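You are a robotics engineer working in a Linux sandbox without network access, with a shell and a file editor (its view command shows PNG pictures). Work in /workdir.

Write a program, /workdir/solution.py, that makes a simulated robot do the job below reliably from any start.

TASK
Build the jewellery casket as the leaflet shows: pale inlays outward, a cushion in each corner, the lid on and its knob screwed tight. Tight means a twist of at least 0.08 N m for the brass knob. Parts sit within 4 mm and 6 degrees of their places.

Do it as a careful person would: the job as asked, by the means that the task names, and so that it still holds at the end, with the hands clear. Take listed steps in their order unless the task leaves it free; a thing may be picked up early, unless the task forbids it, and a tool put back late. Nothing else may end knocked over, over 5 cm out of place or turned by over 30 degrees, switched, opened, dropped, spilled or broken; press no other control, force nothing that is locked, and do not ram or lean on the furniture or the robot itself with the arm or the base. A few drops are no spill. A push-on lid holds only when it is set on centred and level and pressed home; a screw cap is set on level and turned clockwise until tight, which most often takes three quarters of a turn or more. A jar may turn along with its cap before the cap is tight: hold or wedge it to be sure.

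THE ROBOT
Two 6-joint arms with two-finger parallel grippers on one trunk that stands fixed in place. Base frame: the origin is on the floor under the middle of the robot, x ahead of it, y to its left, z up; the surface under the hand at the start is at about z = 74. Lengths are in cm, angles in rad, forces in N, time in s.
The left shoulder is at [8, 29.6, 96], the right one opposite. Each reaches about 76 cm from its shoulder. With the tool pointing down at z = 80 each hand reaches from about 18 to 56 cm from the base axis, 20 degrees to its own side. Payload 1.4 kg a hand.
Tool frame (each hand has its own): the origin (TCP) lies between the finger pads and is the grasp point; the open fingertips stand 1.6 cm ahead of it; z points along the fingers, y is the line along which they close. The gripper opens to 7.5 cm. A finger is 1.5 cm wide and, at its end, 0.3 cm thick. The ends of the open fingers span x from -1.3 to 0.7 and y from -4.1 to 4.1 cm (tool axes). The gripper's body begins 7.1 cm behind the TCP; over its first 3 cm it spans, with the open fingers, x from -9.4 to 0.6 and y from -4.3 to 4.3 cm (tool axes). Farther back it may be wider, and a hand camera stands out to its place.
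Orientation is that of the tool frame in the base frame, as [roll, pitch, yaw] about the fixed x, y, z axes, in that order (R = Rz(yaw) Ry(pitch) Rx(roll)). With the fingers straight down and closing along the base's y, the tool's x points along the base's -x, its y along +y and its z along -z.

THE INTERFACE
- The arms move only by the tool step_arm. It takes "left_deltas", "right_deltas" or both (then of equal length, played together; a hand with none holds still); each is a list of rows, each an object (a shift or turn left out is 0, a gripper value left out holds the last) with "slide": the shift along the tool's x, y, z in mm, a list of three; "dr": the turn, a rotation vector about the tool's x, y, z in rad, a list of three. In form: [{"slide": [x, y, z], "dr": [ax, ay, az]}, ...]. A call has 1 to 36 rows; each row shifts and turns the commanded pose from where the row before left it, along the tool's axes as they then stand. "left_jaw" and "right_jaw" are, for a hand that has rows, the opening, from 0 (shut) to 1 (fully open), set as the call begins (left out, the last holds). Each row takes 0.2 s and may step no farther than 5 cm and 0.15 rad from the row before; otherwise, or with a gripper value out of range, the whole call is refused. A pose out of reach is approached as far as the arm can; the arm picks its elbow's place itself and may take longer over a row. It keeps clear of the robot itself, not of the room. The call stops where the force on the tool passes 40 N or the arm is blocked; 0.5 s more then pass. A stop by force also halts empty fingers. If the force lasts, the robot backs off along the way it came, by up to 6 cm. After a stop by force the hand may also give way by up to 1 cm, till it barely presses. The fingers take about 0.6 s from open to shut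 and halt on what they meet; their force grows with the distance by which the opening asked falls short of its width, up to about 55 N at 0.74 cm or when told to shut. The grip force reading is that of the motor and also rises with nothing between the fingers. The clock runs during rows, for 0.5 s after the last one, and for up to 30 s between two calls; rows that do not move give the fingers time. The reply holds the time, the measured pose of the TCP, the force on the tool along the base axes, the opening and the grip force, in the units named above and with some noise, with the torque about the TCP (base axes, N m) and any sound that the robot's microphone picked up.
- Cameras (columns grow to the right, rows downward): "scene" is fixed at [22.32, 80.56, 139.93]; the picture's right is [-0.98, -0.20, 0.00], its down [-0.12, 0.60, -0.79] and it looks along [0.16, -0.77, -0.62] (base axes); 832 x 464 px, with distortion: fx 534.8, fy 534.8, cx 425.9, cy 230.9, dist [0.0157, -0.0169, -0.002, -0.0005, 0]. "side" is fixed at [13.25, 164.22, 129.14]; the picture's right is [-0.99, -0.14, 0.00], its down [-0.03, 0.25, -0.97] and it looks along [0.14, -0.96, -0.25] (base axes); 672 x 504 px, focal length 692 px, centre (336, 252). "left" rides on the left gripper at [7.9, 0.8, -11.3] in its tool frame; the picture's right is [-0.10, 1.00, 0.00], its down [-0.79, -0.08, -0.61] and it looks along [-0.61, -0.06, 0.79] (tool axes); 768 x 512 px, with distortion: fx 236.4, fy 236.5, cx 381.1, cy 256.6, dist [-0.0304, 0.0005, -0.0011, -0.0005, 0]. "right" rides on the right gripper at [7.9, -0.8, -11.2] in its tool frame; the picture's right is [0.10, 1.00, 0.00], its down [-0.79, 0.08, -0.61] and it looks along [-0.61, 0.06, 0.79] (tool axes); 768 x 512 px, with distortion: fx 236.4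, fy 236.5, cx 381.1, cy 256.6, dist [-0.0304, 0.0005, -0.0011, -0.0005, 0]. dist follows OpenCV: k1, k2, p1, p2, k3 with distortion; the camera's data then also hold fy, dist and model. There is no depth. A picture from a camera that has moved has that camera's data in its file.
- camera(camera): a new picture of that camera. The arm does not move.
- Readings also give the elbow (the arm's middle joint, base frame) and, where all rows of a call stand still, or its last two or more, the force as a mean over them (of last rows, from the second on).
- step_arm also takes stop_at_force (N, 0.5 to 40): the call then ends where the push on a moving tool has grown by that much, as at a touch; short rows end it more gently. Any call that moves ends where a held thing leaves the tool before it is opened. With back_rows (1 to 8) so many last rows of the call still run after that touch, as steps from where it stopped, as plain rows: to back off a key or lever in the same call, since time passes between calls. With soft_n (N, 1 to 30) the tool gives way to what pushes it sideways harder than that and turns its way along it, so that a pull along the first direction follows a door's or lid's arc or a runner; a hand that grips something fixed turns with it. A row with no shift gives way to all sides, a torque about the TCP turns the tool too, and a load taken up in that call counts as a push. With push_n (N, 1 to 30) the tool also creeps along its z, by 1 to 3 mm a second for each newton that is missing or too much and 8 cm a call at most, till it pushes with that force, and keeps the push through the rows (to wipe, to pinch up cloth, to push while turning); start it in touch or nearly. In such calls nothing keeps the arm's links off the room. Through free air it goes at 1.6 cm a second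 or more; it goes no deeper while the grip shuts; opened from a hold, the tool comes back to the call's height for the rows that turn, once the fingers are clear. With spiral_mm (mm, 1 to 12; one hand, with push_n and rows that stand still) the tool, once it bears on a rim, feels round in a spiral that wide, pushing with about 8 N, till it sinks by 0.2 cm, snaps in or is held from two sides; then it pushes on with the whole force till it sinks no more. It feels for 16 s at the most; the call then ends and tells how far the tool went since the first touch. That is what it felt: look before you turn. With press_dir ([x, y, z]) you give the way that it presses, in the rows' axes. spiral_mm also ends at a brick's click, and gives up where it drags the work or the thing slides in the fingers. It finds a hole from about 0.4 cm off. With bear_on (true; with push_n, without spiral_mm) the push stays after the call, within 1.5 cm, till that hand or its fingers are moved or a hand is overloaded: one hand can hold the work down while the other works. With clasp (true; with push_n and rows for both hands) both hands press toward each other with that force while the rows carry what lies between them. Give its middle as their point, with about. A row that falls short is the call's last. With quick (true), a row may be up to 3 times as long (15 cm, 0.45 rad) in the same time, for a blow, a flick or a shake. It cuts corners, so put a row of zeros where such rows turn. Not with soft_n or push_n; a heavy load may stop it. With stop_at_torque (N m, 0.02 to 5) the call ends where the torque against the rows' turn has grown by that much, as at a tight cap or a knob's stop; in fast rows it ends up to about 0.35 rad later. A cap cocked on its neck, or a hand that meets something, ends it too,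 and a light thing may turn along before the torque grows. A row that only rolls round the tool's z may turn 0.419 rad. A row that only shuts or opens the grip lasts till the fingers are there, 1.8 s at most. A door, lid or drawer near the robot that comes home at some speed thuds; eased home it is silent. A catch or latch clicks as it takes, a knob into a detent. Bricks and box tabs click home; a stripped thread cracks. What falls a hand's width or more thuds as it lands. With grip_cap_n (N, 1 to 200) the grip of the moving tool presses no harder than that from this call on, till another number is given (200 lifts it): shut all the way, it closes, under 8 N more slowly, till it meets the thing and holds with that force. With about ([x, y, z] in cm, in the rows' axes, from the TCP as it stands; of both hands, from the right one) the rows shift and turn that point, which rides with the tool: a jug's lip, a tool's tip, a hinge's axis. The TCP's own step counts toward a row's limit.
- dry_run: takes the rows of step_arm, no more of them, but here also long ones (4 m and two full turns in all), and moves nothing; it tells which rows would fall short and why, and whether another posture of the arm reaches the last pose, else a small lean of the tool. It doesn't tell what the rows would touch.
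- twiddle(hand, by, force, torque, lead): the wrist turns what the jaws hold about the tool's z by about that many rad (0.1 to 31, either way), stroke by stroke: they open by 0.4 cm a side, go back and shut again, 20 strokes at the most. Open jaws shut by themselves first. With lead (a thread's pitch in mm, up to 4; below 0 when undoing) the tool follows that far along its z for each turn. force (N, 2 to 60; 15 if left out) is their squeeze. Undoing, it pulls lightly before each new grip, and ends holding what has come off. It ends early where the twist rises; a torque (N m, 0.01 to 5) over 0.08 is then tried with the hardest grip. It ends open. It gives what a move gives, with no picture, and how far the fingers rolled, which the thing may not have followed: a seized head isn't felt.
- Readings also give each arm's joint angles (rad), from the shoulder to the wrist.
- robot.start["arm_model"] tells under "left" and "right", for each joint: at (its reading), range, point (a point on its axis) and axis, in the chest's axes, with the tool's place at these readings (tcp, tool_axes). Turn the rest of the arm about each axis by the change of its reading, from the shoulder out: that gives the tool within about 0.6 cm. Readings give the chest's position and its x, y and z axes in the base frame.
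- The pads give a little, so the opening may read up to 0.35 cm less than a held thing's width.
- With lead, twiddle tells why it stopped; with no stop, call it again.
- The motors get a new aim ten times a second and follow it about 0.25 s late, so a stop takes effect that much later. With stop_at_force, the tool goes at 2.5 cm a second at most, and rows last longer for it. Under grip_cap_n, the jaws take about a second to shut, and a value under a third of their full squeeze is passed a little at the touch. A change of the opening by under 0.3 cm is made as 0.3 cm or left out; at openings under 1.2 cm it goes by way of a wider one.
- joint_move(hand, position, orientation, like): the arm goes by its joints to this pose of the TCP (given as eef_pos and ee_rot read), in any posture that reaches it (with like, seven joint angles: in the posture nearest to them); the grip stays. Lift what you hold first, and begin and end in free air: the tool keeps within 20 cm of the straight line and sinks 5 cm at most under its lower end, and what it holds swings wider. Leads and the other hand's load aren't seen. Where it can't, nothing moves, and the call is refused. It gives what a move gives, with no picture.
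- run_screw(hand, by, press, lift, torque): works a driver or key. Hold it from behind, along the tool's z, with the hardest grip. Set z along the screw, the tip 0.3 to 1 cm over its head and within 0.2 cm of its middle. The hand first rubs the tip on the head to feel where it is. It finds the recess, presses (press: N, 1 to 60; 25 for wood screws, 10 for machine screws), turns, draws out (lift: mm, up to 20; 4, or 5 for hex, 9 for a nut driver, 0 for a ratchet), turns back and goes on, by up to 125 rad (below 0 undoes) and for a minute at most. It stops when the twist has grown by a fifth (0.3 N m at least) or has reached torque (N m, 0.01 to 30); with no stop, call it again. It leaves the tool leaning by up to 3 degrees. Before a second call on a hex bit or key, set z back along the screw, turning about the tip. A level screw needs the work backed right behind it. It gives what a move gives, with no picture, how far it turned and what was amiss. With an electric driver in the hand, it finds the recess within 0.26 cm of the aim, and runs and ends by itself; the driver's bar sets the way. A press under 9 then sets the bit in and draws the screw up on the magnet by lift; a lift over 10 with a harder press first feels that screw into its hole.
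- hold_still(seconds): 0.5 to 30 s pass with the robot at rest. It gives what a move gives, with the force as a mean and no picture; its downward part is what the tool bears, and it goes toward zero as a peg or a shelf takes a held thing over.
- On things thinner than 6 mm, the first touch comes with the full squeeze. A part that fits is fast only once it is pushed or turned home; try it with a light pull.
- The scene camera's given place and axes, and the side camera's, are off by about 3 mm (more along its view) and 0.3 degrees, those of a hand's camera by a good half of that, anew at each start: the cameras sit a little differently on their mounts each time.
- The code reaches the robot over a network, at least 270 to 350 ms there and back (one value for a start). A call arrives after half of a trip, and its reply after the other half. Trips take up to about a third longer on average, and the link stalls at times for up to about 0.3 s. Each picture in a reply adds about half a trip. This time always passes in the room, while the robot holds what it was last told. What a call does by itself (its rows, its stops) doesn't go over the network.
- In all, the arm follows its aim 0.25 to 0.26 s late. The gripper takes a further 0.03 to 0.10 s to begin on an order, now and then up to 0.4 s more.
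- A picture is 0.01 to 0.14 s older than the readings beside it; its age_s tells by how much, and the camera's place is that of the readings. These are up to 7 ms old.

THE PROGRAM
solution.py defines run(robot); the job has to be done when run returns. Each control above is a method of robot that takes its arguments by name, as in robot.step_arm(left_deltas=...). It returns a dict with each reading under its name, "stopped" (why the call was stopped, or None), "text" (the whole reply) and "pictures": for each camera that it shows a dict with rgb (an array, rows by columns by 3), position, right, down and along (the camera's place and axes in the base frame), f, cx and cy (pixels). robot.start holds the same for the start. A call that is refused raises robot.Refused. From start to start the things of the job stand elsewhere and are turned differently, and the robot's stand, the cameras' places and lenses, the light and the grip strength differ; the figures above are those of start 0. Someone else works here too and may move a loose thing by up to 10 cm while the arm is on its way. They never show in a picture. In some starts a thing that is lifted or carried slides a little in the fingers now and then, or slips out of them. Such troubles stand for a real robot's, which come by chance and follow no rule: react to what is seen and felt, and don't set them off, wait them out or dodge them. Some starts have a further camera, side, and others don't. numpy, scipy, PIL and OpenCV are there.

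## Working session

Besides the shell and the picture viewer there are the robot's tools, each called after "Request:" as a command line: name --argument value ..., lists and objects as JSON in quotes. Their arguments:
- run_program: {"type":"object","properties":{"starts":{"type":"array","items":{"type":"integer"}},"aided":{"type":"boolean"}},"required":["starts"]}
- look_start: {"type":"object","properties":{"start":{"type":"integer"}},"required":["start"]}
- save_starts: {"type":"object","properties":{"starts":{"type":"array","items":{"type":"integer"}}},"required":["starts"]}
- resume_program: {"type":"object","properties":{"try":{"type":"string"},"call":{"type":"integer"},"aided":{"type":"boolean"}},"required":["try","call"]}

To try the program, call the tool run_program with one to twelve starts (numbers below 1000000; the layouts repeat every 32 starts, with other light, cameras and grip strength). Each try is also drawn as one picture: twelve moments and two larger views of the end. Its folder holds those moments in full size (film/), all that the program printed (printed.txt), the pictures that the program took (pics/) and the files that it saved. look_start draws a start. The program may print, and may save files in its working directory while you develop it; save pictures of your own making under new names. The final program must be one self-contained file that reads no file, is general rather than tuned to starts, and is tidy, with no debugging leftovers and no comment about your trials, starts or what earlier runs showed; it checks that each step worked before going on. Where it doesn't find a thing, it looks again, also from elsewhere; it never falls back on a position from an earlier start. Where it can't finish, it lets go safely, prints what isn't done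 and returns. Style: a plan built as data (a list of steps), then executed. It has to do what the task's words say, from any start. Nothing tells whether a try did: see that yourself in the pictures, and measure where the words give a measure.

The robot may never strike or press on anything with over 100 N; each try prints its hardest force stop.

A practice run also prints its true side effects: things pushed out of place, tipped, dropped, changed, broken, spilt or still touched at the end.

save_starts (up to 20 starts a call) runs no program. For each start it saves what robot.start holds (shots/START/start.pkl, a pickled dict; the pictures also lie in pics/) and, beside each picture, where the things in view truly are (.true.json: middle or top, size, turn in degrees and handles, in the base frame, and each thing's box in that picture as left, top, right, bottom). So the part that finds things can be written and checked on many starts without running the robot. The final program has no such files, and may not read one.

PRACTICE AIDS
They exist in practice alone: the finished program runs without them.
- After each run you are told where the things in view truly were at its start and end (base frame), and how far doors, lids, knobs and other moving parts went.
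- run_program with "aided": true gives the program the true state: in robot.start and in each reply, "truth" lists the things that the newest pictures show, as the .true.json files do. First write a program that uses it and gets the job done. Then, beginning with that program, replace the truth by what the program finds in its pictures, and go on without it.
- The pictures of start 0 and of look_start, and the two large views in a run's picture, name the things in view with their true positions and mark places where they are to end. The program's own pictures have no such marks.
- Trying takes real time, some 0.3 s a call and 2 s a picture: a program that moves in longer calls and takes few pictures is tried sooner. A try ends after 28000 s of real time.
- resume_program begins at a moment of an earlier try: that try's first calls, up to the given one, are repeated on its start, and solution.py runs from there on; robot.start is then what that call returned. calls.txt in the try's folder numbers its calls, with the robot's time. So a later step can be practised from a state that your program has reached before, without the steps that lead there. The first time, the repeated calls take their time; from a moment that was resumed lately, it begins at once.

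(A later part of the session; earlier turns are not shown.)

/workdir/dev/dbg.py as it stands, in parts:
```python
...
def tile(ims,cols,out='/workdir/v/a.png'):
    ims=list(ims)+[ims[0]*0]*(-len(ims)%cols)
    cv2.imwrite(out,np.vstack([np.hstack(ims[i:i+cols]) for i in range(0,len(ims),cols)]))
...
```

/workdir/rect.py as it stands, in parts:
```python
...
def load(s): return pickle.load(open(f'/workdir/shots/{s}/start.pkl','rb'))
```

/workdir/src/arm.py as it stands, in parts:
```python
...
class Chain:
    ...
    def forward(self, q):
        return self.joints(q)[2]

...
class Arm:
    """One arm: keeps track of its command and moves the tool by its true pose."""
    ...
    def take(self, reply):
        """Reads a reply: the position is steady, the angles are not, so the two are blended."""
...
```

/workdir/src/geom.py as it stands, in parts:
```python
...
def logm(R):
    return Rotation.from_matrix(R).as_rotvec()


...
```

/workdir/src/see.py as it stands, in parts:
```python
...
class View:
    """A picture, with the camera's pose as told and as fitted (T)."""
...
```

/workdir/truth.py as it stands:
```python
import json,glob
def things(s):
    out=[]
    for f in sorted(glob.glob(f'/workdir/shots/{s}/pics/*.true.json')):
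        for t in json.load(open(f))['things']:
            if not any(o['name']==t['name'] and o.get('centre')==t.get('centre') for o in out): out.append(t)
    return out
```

```bash
cd /workdir/runs/008_start0; cat printed.txt | sed 's/np.float64//g;s/np.int64//' | cut -c1-170
```

```text
go right err [-0.012  0.04   0.052  0.002  0.001 -0.002] gap [ -4.   5. -11.   3.   7.  -9.] F [-3.9  2.6 -2.1] None []
go left err [ 0.023  0.101  0.062 -0.001 -0.    -0.002] gap [ -6.  10. -13.  -9.   9. -11.] F [-4.2  2.  -0.6] None []
look left 0.89 1137 [ 1.32  -0.377  2.135  1.392 -1.953 -5.471] late [-0.2  0.6  0.1 -0.7  0.4 -0.7]
go left err [ 0.115 -0.093  0.052 -0.002 -0.005 -0.006] gap [  4.   8.   8.  -6.  -7. -12.] F [ 1.3 -1.2  1.9] None []
look left 0.9 689 [ 2.023  2.141 -0.159 -0.223 -0.104  0.012] late [-1.2 -2.5  5.6 -3.4 -1.  -1.3]
go left err [ 0.034 -0.081 -0.025  0.002  0.003 -0.001] gap [  6. -18.   9. -12.  -9.   9.] F [ 5.6 -2.   0.8] None []
look left 0.89 905 [-1.503 -0.679  0.815 -0.065 -0.105 -0.068] late [-0.8  2.7 -1.8 -0.8 -0.3 -0.6]
go left err [ 0.002 -0.086  0.04  -0.001 -0.001 -0.007] gap [  6. -11.   5.   6.   9. -10.] F [ 1.9 -0.3 -0.5] None []
look left 0.87 872 [ 0.128 -0.798  0.229 -0.184 -0.293  0.032] late [ 0.7  0.7  0.4 -1.7 -0.3  0.6]
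======== post
go left err [ 0.162 -0.038  0.012 -0.001  0.001 -0.002] gap [  3. -16.  11.  -9.   9.   5.] F [ 5.4 -1.5  0.2] None []
go left err [ 0.115 -0.031  0.105 -0.001 -0.002  0.   ] gap [  2.   6.   9. -11.   4.  -7.] F [0.4 1.5 2.7] None []
look left 0.83 769 [-0.585 -0.15   0.395 -0.016  0.159  0.122] late [ 0.6  1.1  0.4 -1.6  0.6  0.3]
thing ((0.8208955223880597), (55)) [-0.012 -0.004  0.     0.    -0.    -0.012]
go left err [ 0.143 -0.036  0.033 -0.001 -0.001  0.001] gap [ 0.  3.  9. -9.  5.  8.] F [0.9 0.7 1.3] None []
  nudged [1.47, 0.18] [-0.018  0.    -0.051 -0.001 -0.004 -0.001]
look left 0.82 725 [ 0.592 -0.333 -0.454 -0.079 -0.222 -0.013] late [ 0.6  0.5 -0.1  0.   0.   1. ]
still {'jaw': 0} [26.656 26.7   79.868] jaw 1.72 55.3 F [-2.2  0.2 -0.2] None []
look left 0.83 708 [ 0.086 -0.19  -0.016 -0.027 -0.011 -0.005] late [ 0.4  0.5 -0.1 -1.2 -0.4  1.1]
held 0.72 21 moved (tool axes) [-0.021 -0.055 -0.    -0.011 -0.003  0.019]
go left err [ 0.073 -0.015 -0.043  0.    -0.001  0.001] gap [  3. -12. -13.   9.  -8.   8.] F [-1.8 -1.4 -2. ] None []
look left 0.84 797 [-0.213 -0.298  0.36  -0.022  0.082 -0.111] late [ 1.   0.8 -0.4 -0.6  0.3  1.1]
held 0.78 25 moved (tool axes) [-0.032 -0.011  0.     0.001 -0.005  0.001]
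grip [[ 0.034 -0.999  0.008  0.038]
 [-0.999 -0.034 -0.008 -0.061]
 [ 0.009 -0.007 -1.     4.754]
 [ 0.     0.     0.     1.   ]]
go left err [ 0.126 -0.088  0.053 -0.004 -0.002  0.003] gap [-5.  6. -4.  4. 10.  9.] F [-4.2  2.5 -1.6] None []
go left err [ 0.068 -0.045  0.036 -0.002  0.     0.002] gap [ -4.   8.  10. -11.  10.   8.] F [ 1.5 -1.5  1.4] None []
look left 0.82 269 [ 0.845 -1.131 -0.119 -0.053 -0.194 -0.084] late [ -0.8   8.3 -13.    5.    0.5  -0.5]
  nudged [3.62, 0.56, 2.99, 1.5, 0.97, 0.53, 0.67, 0.19] [-0.018  0.005 -0.069 -0.003  0.002  0.003]
look left 0.83 275 [ 0.147 -0.631 -0.505 -0.172 -0.024 -0.034] late [ -0.1   8.1 -14.1   7.6  -2.7  -0.2]
  nudged [2.57, 1.97, 0.63, 0.76, 1.71, 0.94, 0.88, 0.15] [ 0.009  0.012 -0.069 -0.004  0.002  0.004]
    hover [ 1.504 -1.606  4.694  0.235 -0.13  -0.237] gap [ -1.  -3.  -6.  12. -13. -13.] F [-1.   1.3  0.6] []
    landed [-0.2   -0.034 -0.478  0.719  0.387 -0.24 ] gap [-2. 38. -5.  7. -7. -8.] F [-6.3  6.   4. ] []
look left 0.84 268 [ 0.383  0.16   1.06  -0.01  -0.156  0.027] late [  0.3   8.8 -14.4   6.1   1.2  -1.5]
    seen [ 1.445 -0.933  0.068  0.744  0.26  -0.205] gap [-2. 29.  9.  0. -8. -7.] F [-6.3  6.   4. ] []
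go left err [ 0.006 -0.006  0.092 -0.001 -0.001  0.   ] gap [ -0. -16. -13.   6.   0.  -2.] F [-0.3  1.1 -2. ] None []
go left err [-0.097 -0.01  -0.253  0.007  0.003 -0.002] gap [  6. -25.   5.  -9. -10.  -7.] F [ 5.7 -5.6 -1.9] None []
look left 0.83 268 [-0.83   0.762 -1.41   0.221  0.283  0.054] late [ -0.6   8.  -13.5   6.3   0.5  -0.8]
  nudged [1.44, 3.08, 0.55, 0.45, 0.33, 0.24] [ 0.005 -0.024  0.359 -0.012 -0.005  0.001]
look left 0.85 268 [ 0.795 -0.288  0.659 -0.152 -0.151  0.012] late [ -0.6   7.6 -12.9   5.9   1.   -0.3]
  nudged [2.02, 1.57, 1.17, 0.91, 2.42, 1.17, 1.5, 0.32] [-0.025 -0.02   0.254 -0.008 -0.005 -0.001]
    hover [ 0.763 -0.266  1.46   0.436  0.257  0.073] gap [  4.  -3.  -6. -10.  18.  12.] F [ 1.1 -2.2 -0.3] []
    landed [ 0.693  0.033 -0.38   0.553  0.316  0.073] gap [ 3. 38. -6. -4. 10.  7.] F [-2.6  1.4  5.2] []
look left 0.83 264 [-0.244  0.193  0.655  0.006  0.008  0.013] late [ -0.1   7.9 -14.    6.9   1.1  -0.8]
    seen [ 1.817 -0.724  0.075  0.603  0.28   0.083] gap [  3.  30.   8. -11.   9.   8.] F [-2.6  1.4  5.2] []
go left err [ 0.041 -0.04  -0.041 -0.003 -0.003  0.   ] gap [  1. -16. -18.  14.   3.  -0.] F [ 2.4 -2.4 -2.3] None []
go left err [-0.116  0.181 -0.276  0.009  0.004 -0.001] gap [  1. -21.  -2.  -7. -11.   6.] F [ 3.4 -4.5 -1.3] None []
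look left 0.85 270 [-0.224  0.232 -1.167  0.114  0.154 -0.004] late [  0.2   7.6 -13.    5.7   0.1  -1.1]
  nudged [0.98, 3.62, 2.11, 0.41, 0.24] [ 0.023 -0.009  0.396 -0.006 -0.007  0.001]
look left 0.85 269 [ 0.056  0.125  0.424  0.056 -0.026  0.014] late [ -0.8   7.3 -11.7   4.3   0.6  -0.3]
  nudged [1.37, 2.59, 1.9, 0.28] [ 0.011  0.026  0.368 -0.005 -0.006 -0.   ]
    hover [ 0.005 -0.359  0.321  0.268  0.349  0.007] gap [  0.  -4.  -5. -18. -11. -12.] F [ 1.2 -1.6  0.2] []
    landed [-0.459  0.119 -0.783  0.39   0.474  0.011] gap [  1.  37.  -6. -11.  -8.  -7.] F [-3.2  2.6  3.7] []
look left 0.84 268 [ 0.232 -0.331  0.985 -0.167 -0.121 -0.001] late [ -1.1   7.6 -13.    5.7   1.1  -0.5]
    seen [ 1.039 -1.414 -0.161  0.225  0.354  0.018] gap [  2.  30.   7. -16.  -9.  -7.] F [-3.2  2.6  3.7] []
go left err [ 0.048 -0.049 -0.023 -0.003 -0.003 -0.   ] gap [ -1. -17. -16.  12.   2.  -1.] F [ 0.4  0.  -2.8] None []
go left err [-0.114  0.064 -0.161  0.004  0.006  0.   ] gap [ -1. -21.   3. -10.   9.   3.] F [ 3.6 -4.1 -0.8] None []
look left 0.83 266 [-0.17   0.236 -1.361  0.089  0.115  0.013] late [ -0.5   7.3 -12.    5.    0.5  -1.1]
  nudged [1.19, 2.71, 2.43, 0.92, 0.49, 0.2] [-0.019 -0.003  0.269 -0.004 -0.005  0.003]
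look left 0.83 268 [-0.075  0.205  0.603  0.037 -0.029 -0.039] late [ -0.8   9.1 -13.7   5.    0.6  -0.5]
  nudged [1.86, 3.12, 0.59, 0.82, 0.66, 0.6, 0.62, 0.56, 0.46, 0.32] [ 0.002 -0.032  0.195 -0.004 -0.003  0.001]
    hover [ 0.689 -0.337  2.05   0.249  0.192 -0.082] gap [ -1.  -3.  -5.  10. -14. -12.] F [ 3.  -2.9 -0.9] []
    landed [-0.177 -0.027 -0.108  0.358  0.45  -0.079] gap [-1. 39. -4.  6. -5. -8.] F [-3.7  3.3  3.3] []
look left 0.85 270 [ 0.351 -0.948  0.736 -0.287 -0.051  0.029] late [ -0.6   7.6 -12.1   4.3   0.4  -0.9]
    seen [ 1.345 -2.266  0.054  0.066  0.394 -0.037] gap [-0. 31.  8.  2. -5. -7.] F [-3.7  3.3  3.3] []
go left err [-0.027  0.022 -0.06  -0.    -0.     0.   ] gap [ -0. -16. -18.  11.   1.  -1.] F [ 0.7  0.2 -2.2] None []
go left err [-0.182  0.096 -0.3    0.003  0.009 -0.001] gap [ -1. -21.  -2.  -6.  12.  -7.] F [ 5.5 -5.6 -1.5] None []
look left 0.82 264 [-0.501  1.009 -1.397  0.301  0.087 -0.009] late [ -0.5   8.3 -13.1   5.4   1.5  -1.2]
  nudged [0.4, 2.7, 1.03, 0.82, 0.77, 0.61, 0.54, 0.51, 0.48, 0.47, 0.34, 0.3] [ 0.029 -0.008  0.466 -0.006 -0.008  0.001]
look left 0.84 266 [-0.15   0.032  0.53   0.003 -0.046  0.005] late [ -0.8   7.8 -13.5   5.    0.6  -0.5]
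  nudged [1.45, 1.97, 1.87, 0.74, 0.65, 0.51, 0.36, 0.27] [ 0.018 -0.021  0.36  -0.005 -0.004  0.001]
    hover [-0.04   0.08   0.397  0.29   0.239 -0.037] gap [ -1.  -3.  -6. -26. -13.  -7.] F [-0.3 -0.5  0. ] []
    landed [-0.269  0.31  -0.585  0.369  0.319 -0.037] gap [ -1.  38.  -5. -15.  -8.  -4.] F [-5.   5.2  3.1] []
look left 0.83 264 [ 0.371 -0.66   0.841 -0.159 -0.073  0.013] late [ -0.7   7.  -11.7   5.2   0.7  -0.8]
    seen [ 1.201 -1.425 -0.141  0.216  0.25  -0.024] gap [ -0.  30.   6. -20.  -9.  -3.] F [-5.   5.2  3.1] []
go left err [-0.076  0.072 -0.114  0.     0.    -0.   ] gap [ -1. -14. -24.  14.  -0.  -1.] F [-0.7  1.  -2.2] None []
go left err [ 0.032 -0.067  0.202  0.     0.    -0.001] gap [ -0.  -5.  13. -17.   2.  -0.] F [ 3.7 -3.6  0.8] None []
look left 0.82 270 [-0.389  0.33  -0.796  0.079  0.067  0.003] late [ -0.4   9.2 -14.5   5.8   0.9  -0.7]
  nudged [1.71, 2.36, 1.84, 2.38, 0.59, 0.54, 1.18, 0.97, 0.75, 1.82, 0.16] [-0.016  0.    -0.172 -0.001  0.001  0.003]
look left 0.82 270 [ 0.767 -0.355 -0.217 -0.096 -0.15  -0.008] late [  0.    8.2 -13.2   6.5   0.5  -0.8]
  nudged [2.59, 2.45, 0.66, 0.63, 0.7, 0.63, 0.63, 0.81, 0.52, 0.44, 0.33] [ 0.005 -0.032 -0.207 -0.001  0.001  0.001]
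    hover [ 2.002 -1.566  6.074  0.084 -0.046 -0.043] gap [ -0.  -4.  -5. -16. -16. -12.] F [-1.1  1.3 -0.6] []
    landed [-0.433  0.338 -1.068  0.654  0.667 -0.041] gap [-1. 37. -6. -8. -7. -7.] F [-2.9  2.8  3.7] []
look left 0.82 260 [-0.258  0.251  0.89   0.016  0.082  0.016] late [ -0.6   7.9 -13.    4.9   1.2  -1.3]
    seen [ 0.588 -0.672 -0.711  0.633  0.704  0.04 ] gap [ -0.  29.   7. -13.  -9.  -6.] F [-2.9  2.8  3.7] []
go left err [-0.022  0.024  0.796 -0.003 -0.002 -0.003] gap [ -1. -14.  14. -30.  14.  11.] F [ 5.8 -6.6  0.1] None []
    down [-0.104  0.121 -7.544 -0.152 -0.138 -0.157] gap [ -1. -14.  14. -30.  14.  11.] F [ 5.8 -6.6  0.1] []
look left 0.83 262 [-0.693  0.361 -1.059  0.093  0.082 -0.038] late [-0.8  7.3 -9.   1.7  1.2 -0.5]
    seen [ 0.249 -0.447 -9.708 -0.082 -0.082 -0.194] gap [ -0. -22.  23. -32.  13.  12.] F [ 5.8 -6.6  0.1] []
    press 5 [ -1.23    0.938 -12.167  -0.102  -0.108  -0.196] gap [ -1.  10.  13. -22.  12.  11.] F [ 2.3 -3.3  0.5] []
    press 10 [ -1.347   1.105 -13.317  -0.081  -0.09   -0.248] gap [ -1.  34.  23. -25.  11.  10.] F [ 2.6 -3.9  6. ] []
    press 15 [ -1.551   1.341 -13.891  -0.102  -0.128  -0.25 ] gap [ -1.  61.  30. -27.  10.  10.] F [ 5.  -5.5 12.1] []
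    press 22 [ -1.213   2.326 -14.889   0.101  -0.271  -0.249] gap [  0.  96.  43. -32.   6.  11.] F [ 4.5 -4.1 17.9] []
look left 0.83 260 [ 0.443 -1.585  2.769 -0.249 -0.365 -0.099] late [ -0.3   6.5 -10.5   4.9   0.   -0.5]
    seen [  0.399  -0.259 -12.662  -0.121  -0.609  -0.347] gap [  0.  89.  54. -37.   6.  11.] F [ 4.5 -4.1 17.9] []
    eased [-0.024  0.071 -9.714 -0.282 -0.767 -0.345] gap [  0. -11.  -8.  -7.   9.  11.] F [-0.3  0.4 -1.7] []
look left 0.83 262 [-0.777  0.757 -2.819  0.209  0.202 -0.018] late [ -0.9   7.6 -12.9   6.1   1.2  -0.6]
    seen [  0.422  -0.243 -12.587  -0.099  -0.592  -0.361] gap [  1. -18.   5. -13.   8.  12.] F [-0.3  0.4 -1.7] []
go left err [-0.118  0.104 -0.015  0.002  0.002 -0.   ] gap [ -2. -28. -29.  14.   4.  -1.] F [-0.4 -0.3 -3.6] None []
    pulled [-0.878  0.895 -7.731  0.02  -0.45  -0.363] gap [ -2. -28. -29.  14.   4.  -1.] F [-0.4 -0.3 -3.6] []
look left 0.81 255 [ 0.082 -0.223 -0.78  -0.035 -0.049  0.012] late [ -1.1   8.2 -13.6   5.7   1.   -1.1]
    seen [ 0.441 -0.42  -8.998  0.009 -0.478 -0.348] gap [ -0. -36. -15.   8.   3.   0.] F [-0.4 -0.3 -3.6] []
go left err [-0.108  0.029  0.212 -0.002  0.001 -0.003] gap [  7.  32. -23. -16. -13. -16.] F [-6.1  4.6  1.5] None []
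    down [ -1.12    0.217 -13.382  -0.086   0.048  -0.173] gap [  7.  32. -23. -16. -13. -16.] F [-6.1  4.6  1.5] []
still {'jaw': 3.2} [39.394  1.962 80.218] jaw 3.22 0.1 F [-1.2 -0.1  0. ] None []
go left err [-0.044  0.052 -0.105  0.002  0.003  0.   ] gap [ -0. -19. -15.   7.   6.   1.] F [ 0.8 -0.6 -3.3] None []
look left 0.81 333 [-0.109  0.348 -0.043  0.087 -0.077  0.099] late [ -0.5   7.7 -13.9   6.    1.1  -0.4]
thing ((0.6933333333333334), (52)) [ 0.112 -0.07   0.294 -0.295  0.18   1.202]
======== post
go left err [ 0.04   0.084  0.212  0.004 -0.001 -0.   ] gap [ 1. -3.  9. -2.  0.  5.] F [ 2.3 -2.9 -0.1] None []
go left err [ 0.065  0.018  0.227  0.    -0.001  0.001] gap [ -7.  11.  10. -20.  -8.  -8.] F [-0.6 -0.7  1.5] None []
look left 0.89 831 [-0.497 -0.882 -0.279 -0.035  0.194 -0.185] late [-4.6  7.6 -4.6 -2.8  1.4 -4.5]
thing ((0.6617647058823529), (45)) [ 0.023  0.032 -0.    -0.     0.     0.004]
go left err [-0.105  0.158  0.148  0.001  0.005 -0.005] gap [ -3.  13.   4. -22.  10.  -4.] F [-0.7 -0.3  1.8] None []
  nudged [1.9, 0.76] [-0.019 -0.074 -0.151  0.003  0.     0.005]
look left 0.85 687 [-0.352  0.231  0.248  0.075  0.066 -0.113] late [-5.1  8.1 -5.2 -4.3  1.4 -5. ]
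still {'jaw': 0} [22.395 26.889 78.933] jaw 1.72 55.1 F [ 0.4 -0.2  0. ] None []
look left 0.86 674 [ 0.006 -0.03   0.078  0.001  0.017  0.012] late [-3.8  7.6 -4.7 -3.4  0.9 -5.1]
held 0.81 22 moved (tool axes) [-0.055  0.053 -0.     0.003 -0.008  0.015]
go left err [ 0.064  0.051  0.188 -0.001 -0.002  0.   ] gap [ -8.  -1.  -9.  -1.   9. -11.] F [ 0.8  0.5 -3.1] None []
look left 0.91 864 [ 0.383  0.344 -1.237  0.003 -0.05   0.16 ] late [-6.   7.5 -3.7 -4.8  0.8 -6.3]
held 0.67 18 moved (tool axes) [-0.022 -0.001  0.     0.003 -0.003 -0.008]
grip [[-0.     1.     0.009 -0.114]
 [ 1.     0.     0.007 -0.089]
 [ 0.007  0.009 -1.     4.884]
 [ 0.     0.     0.     1.   ]]
go left err [-0.054 -0.036  0.164 -0.003 -0.001 -0.005] gap [  3.  14. -15.   5. -10. -11.] F [-5.7 -0.2 -0.6] None []
go left err [ 0.021 -0.004  0.218 -0.    -0.004 -0.004] gap [  2.  15.   3. -10.   7. -11.] F [-3.3 -0.2  1.8] None []
look left 0.88 1012 [ 0.407  0.329  0.486  0.07  -0.061  0.037] late [ 0.3  0.3 -0.2 -0.2  0.4 -0.3]
  nudged [1.45, 1.3, 0.52, 1.01, 1.0, 1.53, 0.67, 0.43, 0.34, 0.36, 0.34, 0.29] [ 0.029 -0.004 -0.32   0.005  0.009  0.   ]
look left 0.88 1017 [-0.267  0.124 -0.224  0.003  0.109 -0.032] late [ 0.1  0.5 -1.   0.2  0.6 -0.4]
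  nudged [0.4, 1.2, 0.41, 1.05, 0.39, 0.51, 0.44, 0.7, 0.19] [-0.014  0.013 -0.325  0.008  0.009 -0.001]
    hover [ 3.982 -1.254  7.246 -0.453 -0.533  0.043] gap [ -1.  -4.  -5. -11.  16. -15.] F [ 2.1 -0.8 -0.7] []
    landed [-0.592  0.137 -1.445 -0.03   0.856  0.051] gap [-1. 34. -4. -8.  9. -9.] F [-4.8  0.3  2.5] []
look left 0.89 967 [ 0.691 -0.404  0.579 -0.1   -0.185  0.006] late [ 0.1  0.6  0.1 -0.6  1.1 -0.4]
    seen [ 0.16  -0.253 -1.095 -0.102  0.703  0.053] gap [-1. 34. -4. -7.  8. -8.] F [-4.8  0.3  2.5] []
go left err [0.096 0.054 0.327 0.    0.002 0.003] gap [-10.  23.  23. -30.  16. -13.] F [0.6 0.3 5.8] None []
    down [  0.88    0.56  -12.233   0.022   0.1     0.178] gap [-10.  23.  23. -30.  16. -13.] F [0.6 0.3 5.8] []
look left 0.88 912 [-0.476 -0.097  0.355 -0.008  0.077 -0.001] late [-0.4  1.3 -0.7 -1.   0.1  0.3]
    seen [  0.567   0.394 -12.275   0.013   0.164   0.179] gap [-10.  21.  23. -29.  16. -14.] F [0.6 0.3 5.8] []
    press 5 [  0.219   0.625 -12.248   0.044   0.157   0.183] gap [-10.  43.  31. -35.  16. -14.] F [ 4.8  0.1 10.2] []
    press 10 [ -0.055   0.806 -12.649   0.073   0.167   0.182] gap [-10.  64.  40. -41.  15. -14.] F [ 5.3 -0.6 14.9] []
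    press 15 [ -0.475   0.922 -13.102   0.097   0.256   0.183] gap [-10.  84.  50. -49.  15. -14.] F [ 1.2 -0.3 18.2] []
    press 22 [ -1.763   1.328 -13.703   0.156   0.435   0.182] gap [-10. 113.  61. -60.  15. -14.] F [ 1.6  1.3 23.2] []
look left 0.89 916 [ 1.669 -1.187  1.703 -0.196 -0.321 -0.02 ] late [ 0.1  1.1 -0.5 -0.4  0.9 -0.8]
    seen [  0.253   0.159 -12.345   0.016   0.12    0.156] gap [-10. 112.  62. -60.  14. -13.] F [ 1.6  1.3 23.2] []
    eased [  1.79   -0.48  -10.627  -0.087  -0.169   0.141] gap [ -9.  24.  20. -28.  16. -14.] F [0.9 1.2 6.8] []
look left 0.89 913 [-1.797  0.67  -1.732  0.103  0.378  0.002] late [ 0.2  0.8 -1.7 -0.2  0.1 -0.1]
    seen [  0.231   0.114 -12.304  -0.001   0.149   0.143] gap [ -9.  23.  22. -28.  16. -14.] F [0.9 1.2 6.8] []
go left err [-0.018  0.006  0.026 -0.001 -0.001  0.   ] gap [ -4. -25. -23.  14.   5.  -2.] F [ 0.  -0.1 -4. ] None []
    pulled [ 0.08   0.142 -7.043 -0.036  0.118  0.159] gap [ -4. -25. -23.  14.   5.  -2.] F [ 0.  -0.1 -4. ] []
look left 0.89 947 [ 0.38  -0.093 -1.056  0.015 -0.038 -0.029] late [ 1.  -1.1  0.5 -0.  -0.1  0.7]
    seen [ 0.556  0.064 -7.801 -0.032  0.042  0.138] gap [ -5. -24. -24.  14.   5.  -2.] F [ 0.  -0.1 -4. ] []
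go left err [ 0.013  0.049  0.296 -0.001 -0.002 -0.002] gap [ -9.  28.  12. -21.  16.  11.] F [ 0.9 -1.2  1.9] None []
    down [  0.233   0.44  -12.537  -0.06   -0.126  -0.109] gap [ -9.  28.  12. -21.  16.  11.] F [ 0.9 -1.2  1.9] []
still {'jaw': 3.2} [39.373 18.092 80.389] jaw 3.22 0.0 F [ 1.  -1.  -0.7] None []
go left err [ 0.065 -0.02   0.046 -0.    -0.001 -0.   ] gap [ -3. -16. -10.   5.  -1.   1.] F [ 0.2 -0.9 -2.4] None []
look left 0.89 1186 [ 0.213 -0.142  0.348  0.001 -0.026 -0.059] late [ 0.1  0.6 -0.2  0.4  0.3 -0.3]
thing ((1.0), (53)) [ 0.213  0.242  0.686 -0.071 -0.35  -0.582]
======== panel
go left err [-0.18  -0.005  0.129 -0.002  0.005 -0.001] gap [  2. -10.   4.  -2.  -4.   5.] F [ 2.6 -2.3 -1. ] None []
go left err [ 0.034  0.071  0.267  0.002 -0.003 -0.004] gap [  2.  14. -10.   2.   6.   2.] F [-6.  -0.8 -1.4] None []
go left err [ 0.149  0.003  0.285 -0.002 -0.006 -0.004] gap [ -5.  14.   8. -10.  -6. -11.] F [-2.8 -0.2  1.4] None []
look left 0.79 609 [ 0.294 -0.82   0.618 -0.267  0.299  0.069] late [-2.9  3.8 -5.6  1.2  0.4 -3.2]
thing ((0.6458333333333334), (31)) [ 0.001  0.01  -0.    -0.     0.005  0.003]
go left err [ 0.212 -0.023  0.33  -0.003 -0.006 -0.004] gap [  0.  13.  12. -14.  11.   2.] F [-0.3 -0.5  1.9] None []
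  nudged [2.13, 0.36] [-0.035  0.006 -0.359  0.003 -0.002  0.004]
look left 0.77 496 [ 0.254 -0.324 -0.197  0.067 -0.02  -0.051] late [-3.3  3.3 -3.9  3.   1.  -3.8]
still {'jaw': 0} [49.106 34.494 79.96 ] jaw 0.6 54.5 F [-1.7  0.8 -0.5] None []
look left 0.79 524 [-0.017  0.054  0.05  -0.036 -0.016  0.017] late [-2.5  3.4 -4.7  0.4 -0.3 -2.3]
held 0.89 17 moved (tool axes) [-0.027 -0.026  0.001 -0.005  0.004  0.003]
go left err [-0.046 -0.015 -0.175 -0.001  0.008 -0.004] gap [ -3. -23.  -9.   1.   7. -13.] F [ 3.   0.7 -3.1] None []
look left 0.83 627 [-0.348 -0.013 -0.863  0.004  0.336 -0.003] late [-2.6  2.8 -4.   0.2  0.9 -2.7]
held 0.43 21 moved (tool axes) [-0.    -0.004  0.    -0.005  0.002  0.003]
grip [[ 0.001  1.    -0.007 -0.008]
 [ 1.    -0.001 -0.01  -0.077]
 [-0.01  -0.007 -1.     4.792]
 [ 0.     0.     0.     1.   ]]
go left err [ 0.058  0.175  0.206 -0.006 -0.001 -0.001] gap [-10.  17. -19.   8.  -3. -14.] F [-6.   5.2 -1.8] None []
go left err [ 0.133  0.167  0.237 -0.003 -0.004  0.003] gap [ -9.  15.   4. -10.   8. -10.] F [ 2.7 -0.6  1.8] None []
look left 0.87 374 [0.279 0.28  0.646 0.078 0.005 0.069] late [-1.7  5.7 -8.   2.3 -0.  -2.3]
  nudged [1.98, 2.15, 1.02, 0.34, 2.96, 0.78, 0.34, 0.48, 0.19] [ 0.016  0.011 -0.361  0.011  0.003 -0.002]
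look left 0.86 382 [-0.261 -0.236 -0.439  0.073  0.095 -0.093] late [-0.8  6.8 -9.3  1.8  0.6  0.7]
  nudged [2.12, 0.49, 0.65, 0.58, 0.51, 0.25] [-0.025 -0.004 -0.282  0.007  0.003  0.002]
    hover [ 2.39  -1.418  6.82  -0.413 -0.156 -0.104] gap [ -8.  -4.  -4.  13. -12. -19.] F [ 2.2 -1.6 -0.8] []
    landed [ 0.405 -0.006  0.151  0.171  0.667 -0.071] gap [ -6.  39.  -5.   9.  -8. -10.] F [0.9 1.1 3.9] []
look left 0.83 385 [ 0.201 -0.786  0.78  -0.189 -0.292 -0.026] late [-1.   6.3 -7.8  2.6  1.4 -1.4]
    seen [ 1.775 -1.581  0.228  0.023  0.412 -0.016] gap [-5. 33.  3.  6. -9. -9.] F [0.9 1.1 3.9] []
go left err [-0.044  0.034 -0.029  0.     0.     0.   ] gap [ -3. -14. -17.   9.   1.  -3.] F [ 0.1  0.9 -2.4] None []
go left err [ 0.037  0.027 -0.061  0.     0.002 -0.   ] gap [ -6. -18.   5.  -8.   9.  -9.] F [ 7.8 -5.  -0.2] None []
look left 0.87 371 [-0.573  0.811 -0.91   0.243  0.297  0.005] late [-1.8  6.9 -9.5  2.4  0.7 -1.2]
  nudged [1.72, 1.63, 1.19, 0.78, 0.54, 0.66, 0.58, 0.69, 0.24] [ 0.019 -0.014  0.193 -0.002 -0.008  0.   ]
look left 0.85 394 [ 0.32  -0.795  0.062 -0.259 -0.215  0.026] late [-1.4  6.1 -8.9  2.4  1.1 -1.1]
  nudged [2.33, 0.36, 0.32] [ 0.017  0.027  0.145  0.001 -0.005 -0.   ]
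    hover [ 0.662 -0.83   2.55  -0.053  0.262  0.001] gap [-5. -3. -5. 20. 18. -9.] F [ 4.2 -2.9 -1.3] []
    landed [-0.742  0.444 -1.701  0.402  0.808  0.001] gap [-4. 34. -5. 10. 10. -5.] F [-2.3  1.4  2. ] []
look left 0.85 380 [ 0.076 -0.435  0.675  0.002 -0.092  0.034] late [-1.   9.3 -7.5  2.5  1.5 -1.1]
    seen [-0.162  0.084 -2.961  0.642  0.91   0.028] gap [-3. 25.  2.  8.  9. -4.] F [-2.3  1.4  2. ] []
go left err [-0.062  0.035  0.34   0.002  0.004 -0.003] gap [ -4.  26.  18. -30.  -1.  11.] F [ 0.4 -0.9  3.9] None []
    down [ -0.789   0.453 -49.594   0.113   0.2    -0.164] gap [ -4.  26.  18. -30.  -1.  11.] F [ 0.4 -0.9  3.9] []
look left 0.8 312 [-0.139  0.84   0.256  0.058  0.062 -0.122] late [-0.7  5.9 -8.3  2.9  0.4 -0. ]
    seen [  0.042   0.321 -50.024   0.171   0.257  -0.326] gap [ -4.  20.  26. -33.  -1.  11.] F [ 0.4 -0.9  3.9] []
    press 5 [ -1.249   1.331 -49.842   0.205   0.287  -0.434] gap [ -4.  48.  28. -35.  -2.   9.] F [ 4.2 -3.4 10.3] []
    press 10 [ -1.576   1.618 -50.28    0.244   0.337  -0.432] gap [ -6.  70.  39. -40.  -2.   9.] F [ 0.7 -1.6 14. ] []
    press 15 [ -1.705   2.075 -50.956   0.377   0.374  -0.438] gap [ -4.  91.  50. -45.  -5.   9.] F [-1.1  0.  18.9] []
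    press 22 [ -3.995   3.708 -52.856   0.612   0.716  -0.473] gap [ -5. 121.  59. -52.  -5.   8.] F [ 0.6 -1.5 24.2] []
look left 0.77 317 [ 1.42  -2.066  3.154 -0.291 -0.742  0.181] late [ -1.5   7.5 -11.4   4.    0.7  -1.9]
    seen [ -0.223   0.302 -50.321   0.325  -0.072  -0.297] gap [ -4. 114.  70. -56.  -5.  10.] F [ 0.6 -1.5 24.2] []
    eased [  1.057  -0.635 -46.543   0.007  -0.519  -0.295] gap [ -4.  26.  17. -29.  -4.  10.] F [0.6 0.8 7. ] []
look left 0.79 308 [-1.527  1.885 -3.056  0.349  0.65  -0.057] late [-1.   4.7 -7.   2.1  0.3 -1. ]
    seen [  0.067   0.476 -50.183   0.318   0.078  -0.399] gap [ -3.  21.  24. -31.  -5.  11.] F [0.6 0.8 7. ] []
go left err [-0.062  0.043  0.157  0.003  0.005  0.   ] gap [ -1. -27. -16.   2.   3.  -2.] F [-1.   0.9 -4. ] None []
    pulled [ -0.767   1.047 -43.605   0.487   0.337  -0.399] gap [ -1. -27. -16.   2.   3.  -2.] F [-1.   0.9 -4. ] []
look left 0.81 314 [ 0.388  0.042 -1.487  0.061  0.105 -0.064] late [-1.2  5.  -8.3  3.4  1.1 -1. ]
    seen [  0.402   0.342 -45.425   0.586   0.478  -0.435] gap [ -0. -33.  -8.  -1.   1.  -1.] F [-1.   0.9 -4. ] []
go left err [-0.024  0.008  0.315  0.002  0.001 -0.004] gap [  5.  -4.  17. -27. -16. -18.] F [ 5.8 -3.9  1.4] None []
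    down [ -0.299   0.196 -49.848   0.127   0.067  -0.255] gap [  5.  -4.  17. -27. -16. -18.] F [ 5.8 -3.9  1.4] []
still {'jaw': 2.4} [39.5   10.056 81.532] jaw 2.42 0.1 F [ 3.  -2.8 -0.6] None []
go left err [-0.08   0.051  0.033 -0.     0.    -0.   ] gap [  0. -12. -18.   7.   7.  -3.] F [ 0.7  0.2 -3.1] None []
look left 0.73 419 [-0.254 -0.043  0.149 -0.057  0.124  0.157] late [-0.8  7.4 -9.7  2.7  1.5 -0.9]
thing ((0.9230769230769231), (12)) [ 0.029  0.01  -0.214  0.078  0.821 -0.284]
```

```bash
cd /workdir
cat > t2.py <<'EOF'
import sys; sys.path.insert(0,'dev')
from dbg import *
L=pickle.load(open('runs/008_start0/log.pkl','rb'))
class R: start=L['start']
a=Arm(R,'left'); D=[]
for n,k,r in L['log']:
    if n=='step_arm' and 'left_deltas' in k: a.take(r)
    if n=='camera': D.append((a.chain.forward(a.q),View(r['pictures']['left']).told,a.q))
for name in ('world','pre'):
    A=np.vstack([np.c_[T[:3,:3],np.eye(3) if name=='world' else T[:3,:3]@rz(-q[5])] for T,C,q in D]); y=np.concatenate([C[:3,3]-T[:3,3] for T,C,q in D])
    x=np.linalg.solve(A.T@A+1e-6*np.eye(6),A.T@y); r=(A@x-y).reshape(-1,3); print(name,x,r.std(0),np.abs(r).max(0))
M=np.array([logm(T[:3,:3].T@C[:3,:3]@(D[0][0][:3,:3].T@D[0][1][:3,:3]).T) for T,C,q in D]); print(M.std(0),np.abs(M).max(0))
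for (T,C,q),m in list(zip(D,M))[::5]: print(q[5].round(2),(inv(T)@C)[:3,3],m)
ims=[cv2.resize(cv2.imread(f'shots/{s}/pics/000_scene.png'),(480,268),interpolation=cv2.INTER_AREA) for s in range(1,21)]
tile(ims,4)
from truth import things
for s in range(32):
    T=things(s); lid=[t for t in T if 'lid' in t['name']][0]['centre']; b=np.array([lid[0]-3.7,lid[1]+25])
    print(s,b.round(0),' '.join(f"({t['centre'][0]-b[0]:.0f},{t['centre'][1]-b[1]:.0f}{'L' if t['tilt']>20 else ''})" for t in T if 'post' in t['name']),'|',' '.join(f"({t['centre'][0]-b[0]:.0f},{t['centre'][1]-b[1]:.0f})" for t in T if 'cush' in t['name']))
EOF
python t2.py
```

```text
world [  7.894   0.772 -11.278  -0.013  -0.101  -0.126] [0.017 0.016 0.023] [0.063 0.034 0.11 ]
pre [ 7.896  0.788 -5.576 -0.035 -0.1   -5.576] [0.031 0.017 0.024] [0.126 0.039 0.11 ]
[0.001 0.001 0.001] [0.003 0.004 0.002]
-0.38 [  7.919   0.653 -11.154] [0. 0. 0.]
-0.15 [  7.92    0.689 -11.175] [0.    0.001 0.001]
0.7 [  7.807   0.771 -11.152] [-0.     0.001 -0.001]
0.69 [  7.787   0.744 -11.144] [-0.     0.     0.001]
0.7 [  7.795   0.752 -11.148] [-0.     0.002 -0.   ]
0.69 [  7.787   0.747 -11.149] [-0.001  0.001 -0.   ]
0.7 [  7.792   0.757 -11.192] [-0.001  0.001  0.001]
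-0.38 [  7.911   0.674 -11.17 ] [-0. -0. -0.]
-0.39 [  7.883   0.657 -11.173] [ 0.001 -0.001  0.   ]
1.5 [  7.807   0.755 -11.142] [-0.001 -0.     0.001]
0.88 [  7.762   0.759 -11.142] [-0.     0.001  0.001]
0.88 [  7.813   0.74  -11.156] [-0.  0.  0.]
0 [45. 10.] (-4,16) (-18,17) (-23,17) (-21,-27) | (-8,-29) (-16,-39) (-20,-18) (-22,-1)
1 [ 55. -10.] (-18,8) (-11,13) (-21,15) (-18,-26) | (-9,-26) (-22,-3) (-12,-35) (-18,-32)
2 [50.  5.] (11,13) (-2,13) (6,12) (-13,12) | (-21,7) (-12,-27) (-22,-35) (-22,0)
3 [50.  0.] (-23,11) (-23,2) (-19,-7) (-14,14) | (-16,-38) (-7,-25) (-23,-21) (-19,-31)
4 [60.  5.] (7,13) (-22,27) (-12,5) (-8,-26) | (-17,-25) (-13,-32) (-9,-14) (-20,-34)
5 [60. -5.] (-19,-4) (-21,9) (1,15) (-21,-22) | (-19,-38) (-10,-21) (-11,-30) (-12,-39)
6 [45.  0.] (12,16) (15,-9L) (6,-14) (-9,-13) | (-21,-9) (-14,-34) (-23,1) (-23,-18)
7 [45. 10.] (-11,-7L) (-22,-13) (-18,1) (7,-13) | (-13,-22) (-16,-39) (-20,-20) (-9,-29)
8 [50. -5.] (-10,8) (-23,21) (-14,-18) (-21,16) | (-20,-7) (-9,-35) (-22,-19) (-19,-35)
9 [45. -5.] (14,14L) (10,6) (-18,33) (-6,-19) | (-22,-8) (-18,-17) (-17,-25) (-14,-36)
10 [ 60. -10.] (-18,13) (-18,9) (-14,16) (-23,19) | (-10,-26) (-8,-36) (-18,-39) (-22,-30)
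11 [55.  0.] (1,33) (7,-12) (-10,-8) (-15,-33) | (-20,-5) (-7,-39) (-18,-27) (-14,-39)
12 [50. -5.] (-23,1) (-24,7) (-11,-10) (-22,-21) | (-8,-36) (-14,-37) (-22,-13) (-22,-31)
13 [ 55. -10.] (-22,7) (9,-13) (-23,-2) (-19,-5) | (-21,-14) (-20,-36) (-9,-34) (-18,-25)
14 [50.  5.] (-6,16) (-2,17) (-21,20) (-20,11) | (-18,-21) (-9,-34) (-21,-11) (-21,-30)
15 [50. -5.] (-23,-18) (-19,34) (-12,8) (11,-4) | (-21,6) (-13,-34) (-22,-10) (-20,-24)
16 [50.  0.] (-15,-16) (11,7) (-24,-25) (-20,5) | (-7,-26) (-23,-11) (-22,-3) (-17,-34)
17 [50. -5.] (-24,-17) (-3,13) (-20,12) (-23,8) | (-10,-28) (-9,-14) (-20,-8) (-17,-39)
18 [ 60. -10.] (-23,-22) (-21,14) (-23,-1) (-14,16) | (-15,-28) (-8,-33) (-17,-18) (-22,-37)
19 [ 55. -10.] (-10,4) (-17,33) (-23,0) (11,-6) | (-12,-20) (-23,-36) (-20,-23) (-12,-36)
20 [ 55. -10.] (16,29L) (-22,-7) (-11,10) (-10,14) | (-14,-13) (-13,-36) (-21,2) (-13,-21)
21 [50.  0.] (15,12L) (-24,-18) (-13,-10) (-22,-13) | (-12,5) (-10,-29) (-22,9) (-17,-38)
22 [45. 10.] (-23,10) (-12,4) (-13,8) (-12,-16) | (-7,-39) (-11,-22) (-19,-13) (-20,-27)
23 [55.  5.] (-4,15) (-23,-18) (-22,4) (-8,-38) | (-8,-30) (-11,-8) (-10,-14) (-18,-36)
24 [40. 10.] (-15,-10) (-22,-10) (-14,-23) (-11,14) | (-19,-36) (-11,-39) (-20,-5) (-22,-16)
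25 [60.  5.] (-15,32) (-9,-20) (9,-12) (-21,10) | (-23,-14) (-8,-30) (-22,-2) (-9,-36)
26 [45.  5.] (-19,2) (-20,12) (-6,15) (-4,-38) | (-9,-21) (-9,-30) (-18,-38) (-16,-23)
27 [45. 10.] (11,5) (8,14) (-21,-2) (3,-39L) | (-8,-17) (-14,-36) (-8,-28) (-19,-12)
28 [55.  5.] (-23,-2) (-20,8) (-20,18) (-6,-38) | (-9,-17) (-9,-26) (-18,-21) (-16,-14)
29 [55.  5.] (-9,-24) (7,13) (-10,12) (-23,-23) | (-21,3) (-15,-13) (-17,-24) (-12,-38)
30 [50.  5.] (-4,17) (-16,14) (6,12) (-9,-13) | (-19,-22) (-8,-23) (-23,1) (-10,-38)
31 [50.  0.] (10,-10) (-12,-8) (2,-13) (-24,10) | (-22,-0) (-7,-15) (-9,-38) (-3,-39)
```

View /workdir/v/a.png

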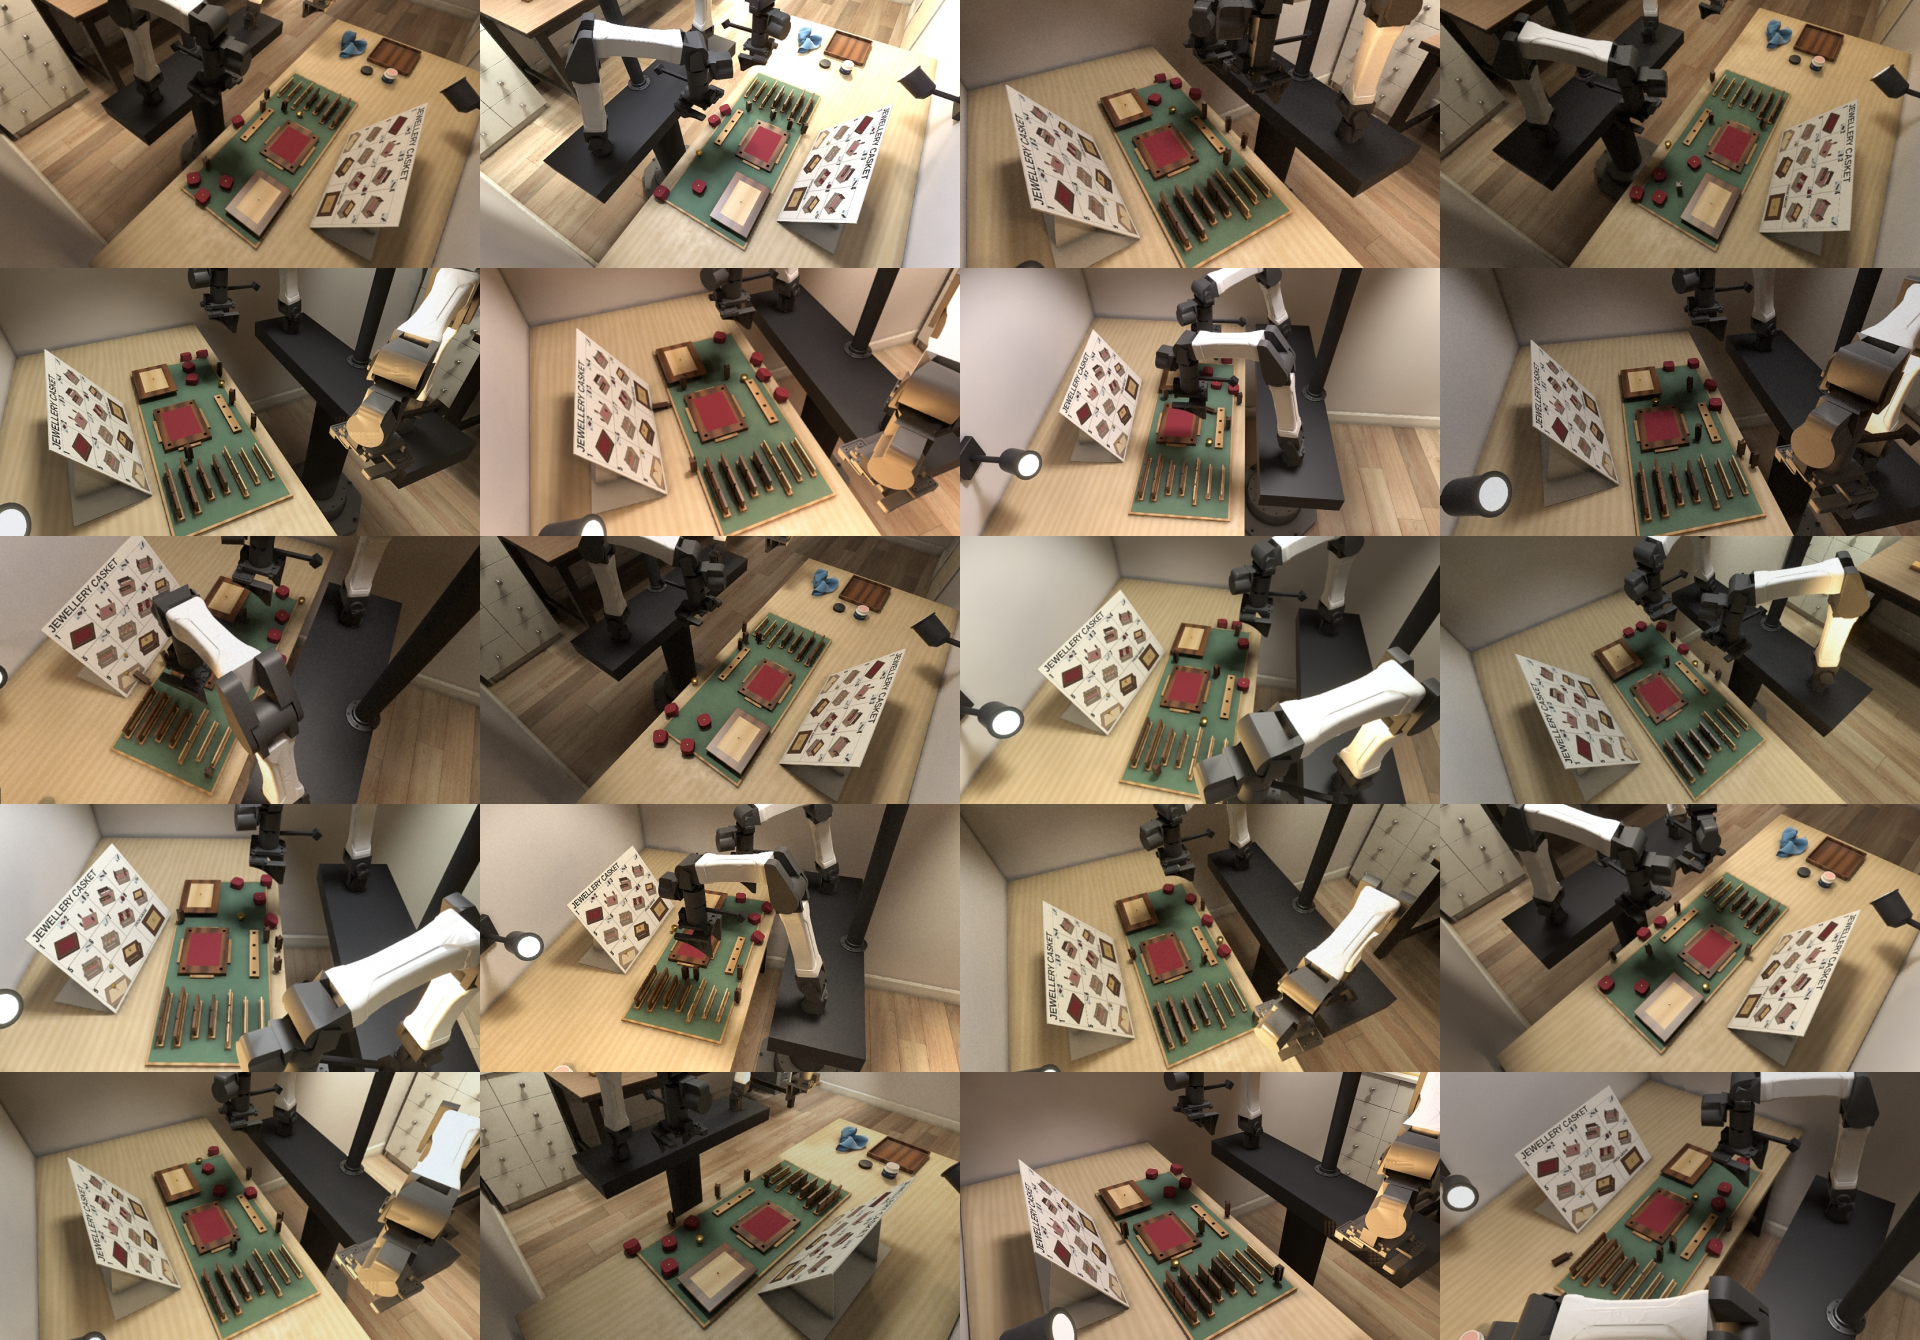

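```bash
cd /workdir; python - <<'EOF'
import sys; sys.path.insert(0,'dev')
from dbg import *
import json,glob
print([s for s in range(32) if glob.glob(f'shots/{s}/pics/*side.png')])
a=cv2.imread('shots/0/pics/000_side.png'); b=cv2.imread('shots/0/pics/000_scene.png')
im=np.zeros((504,672+832,3),np.uint8); im[:,:672]=a; im[:464,672:]=b
cv2.imwrite('v/a.png',(255*(im/255)**.7).astype(np.uint8))
EOF
```

```text
[0, 1, 2, 3, 4, 5, 6, 7, 8, 9, 10, 11, 12, 13, 14, 15, 16, 17, 18, 19, 20, 21, 22, 23, 24, 25, 26, 27, 28, 29, 30, 31]
```

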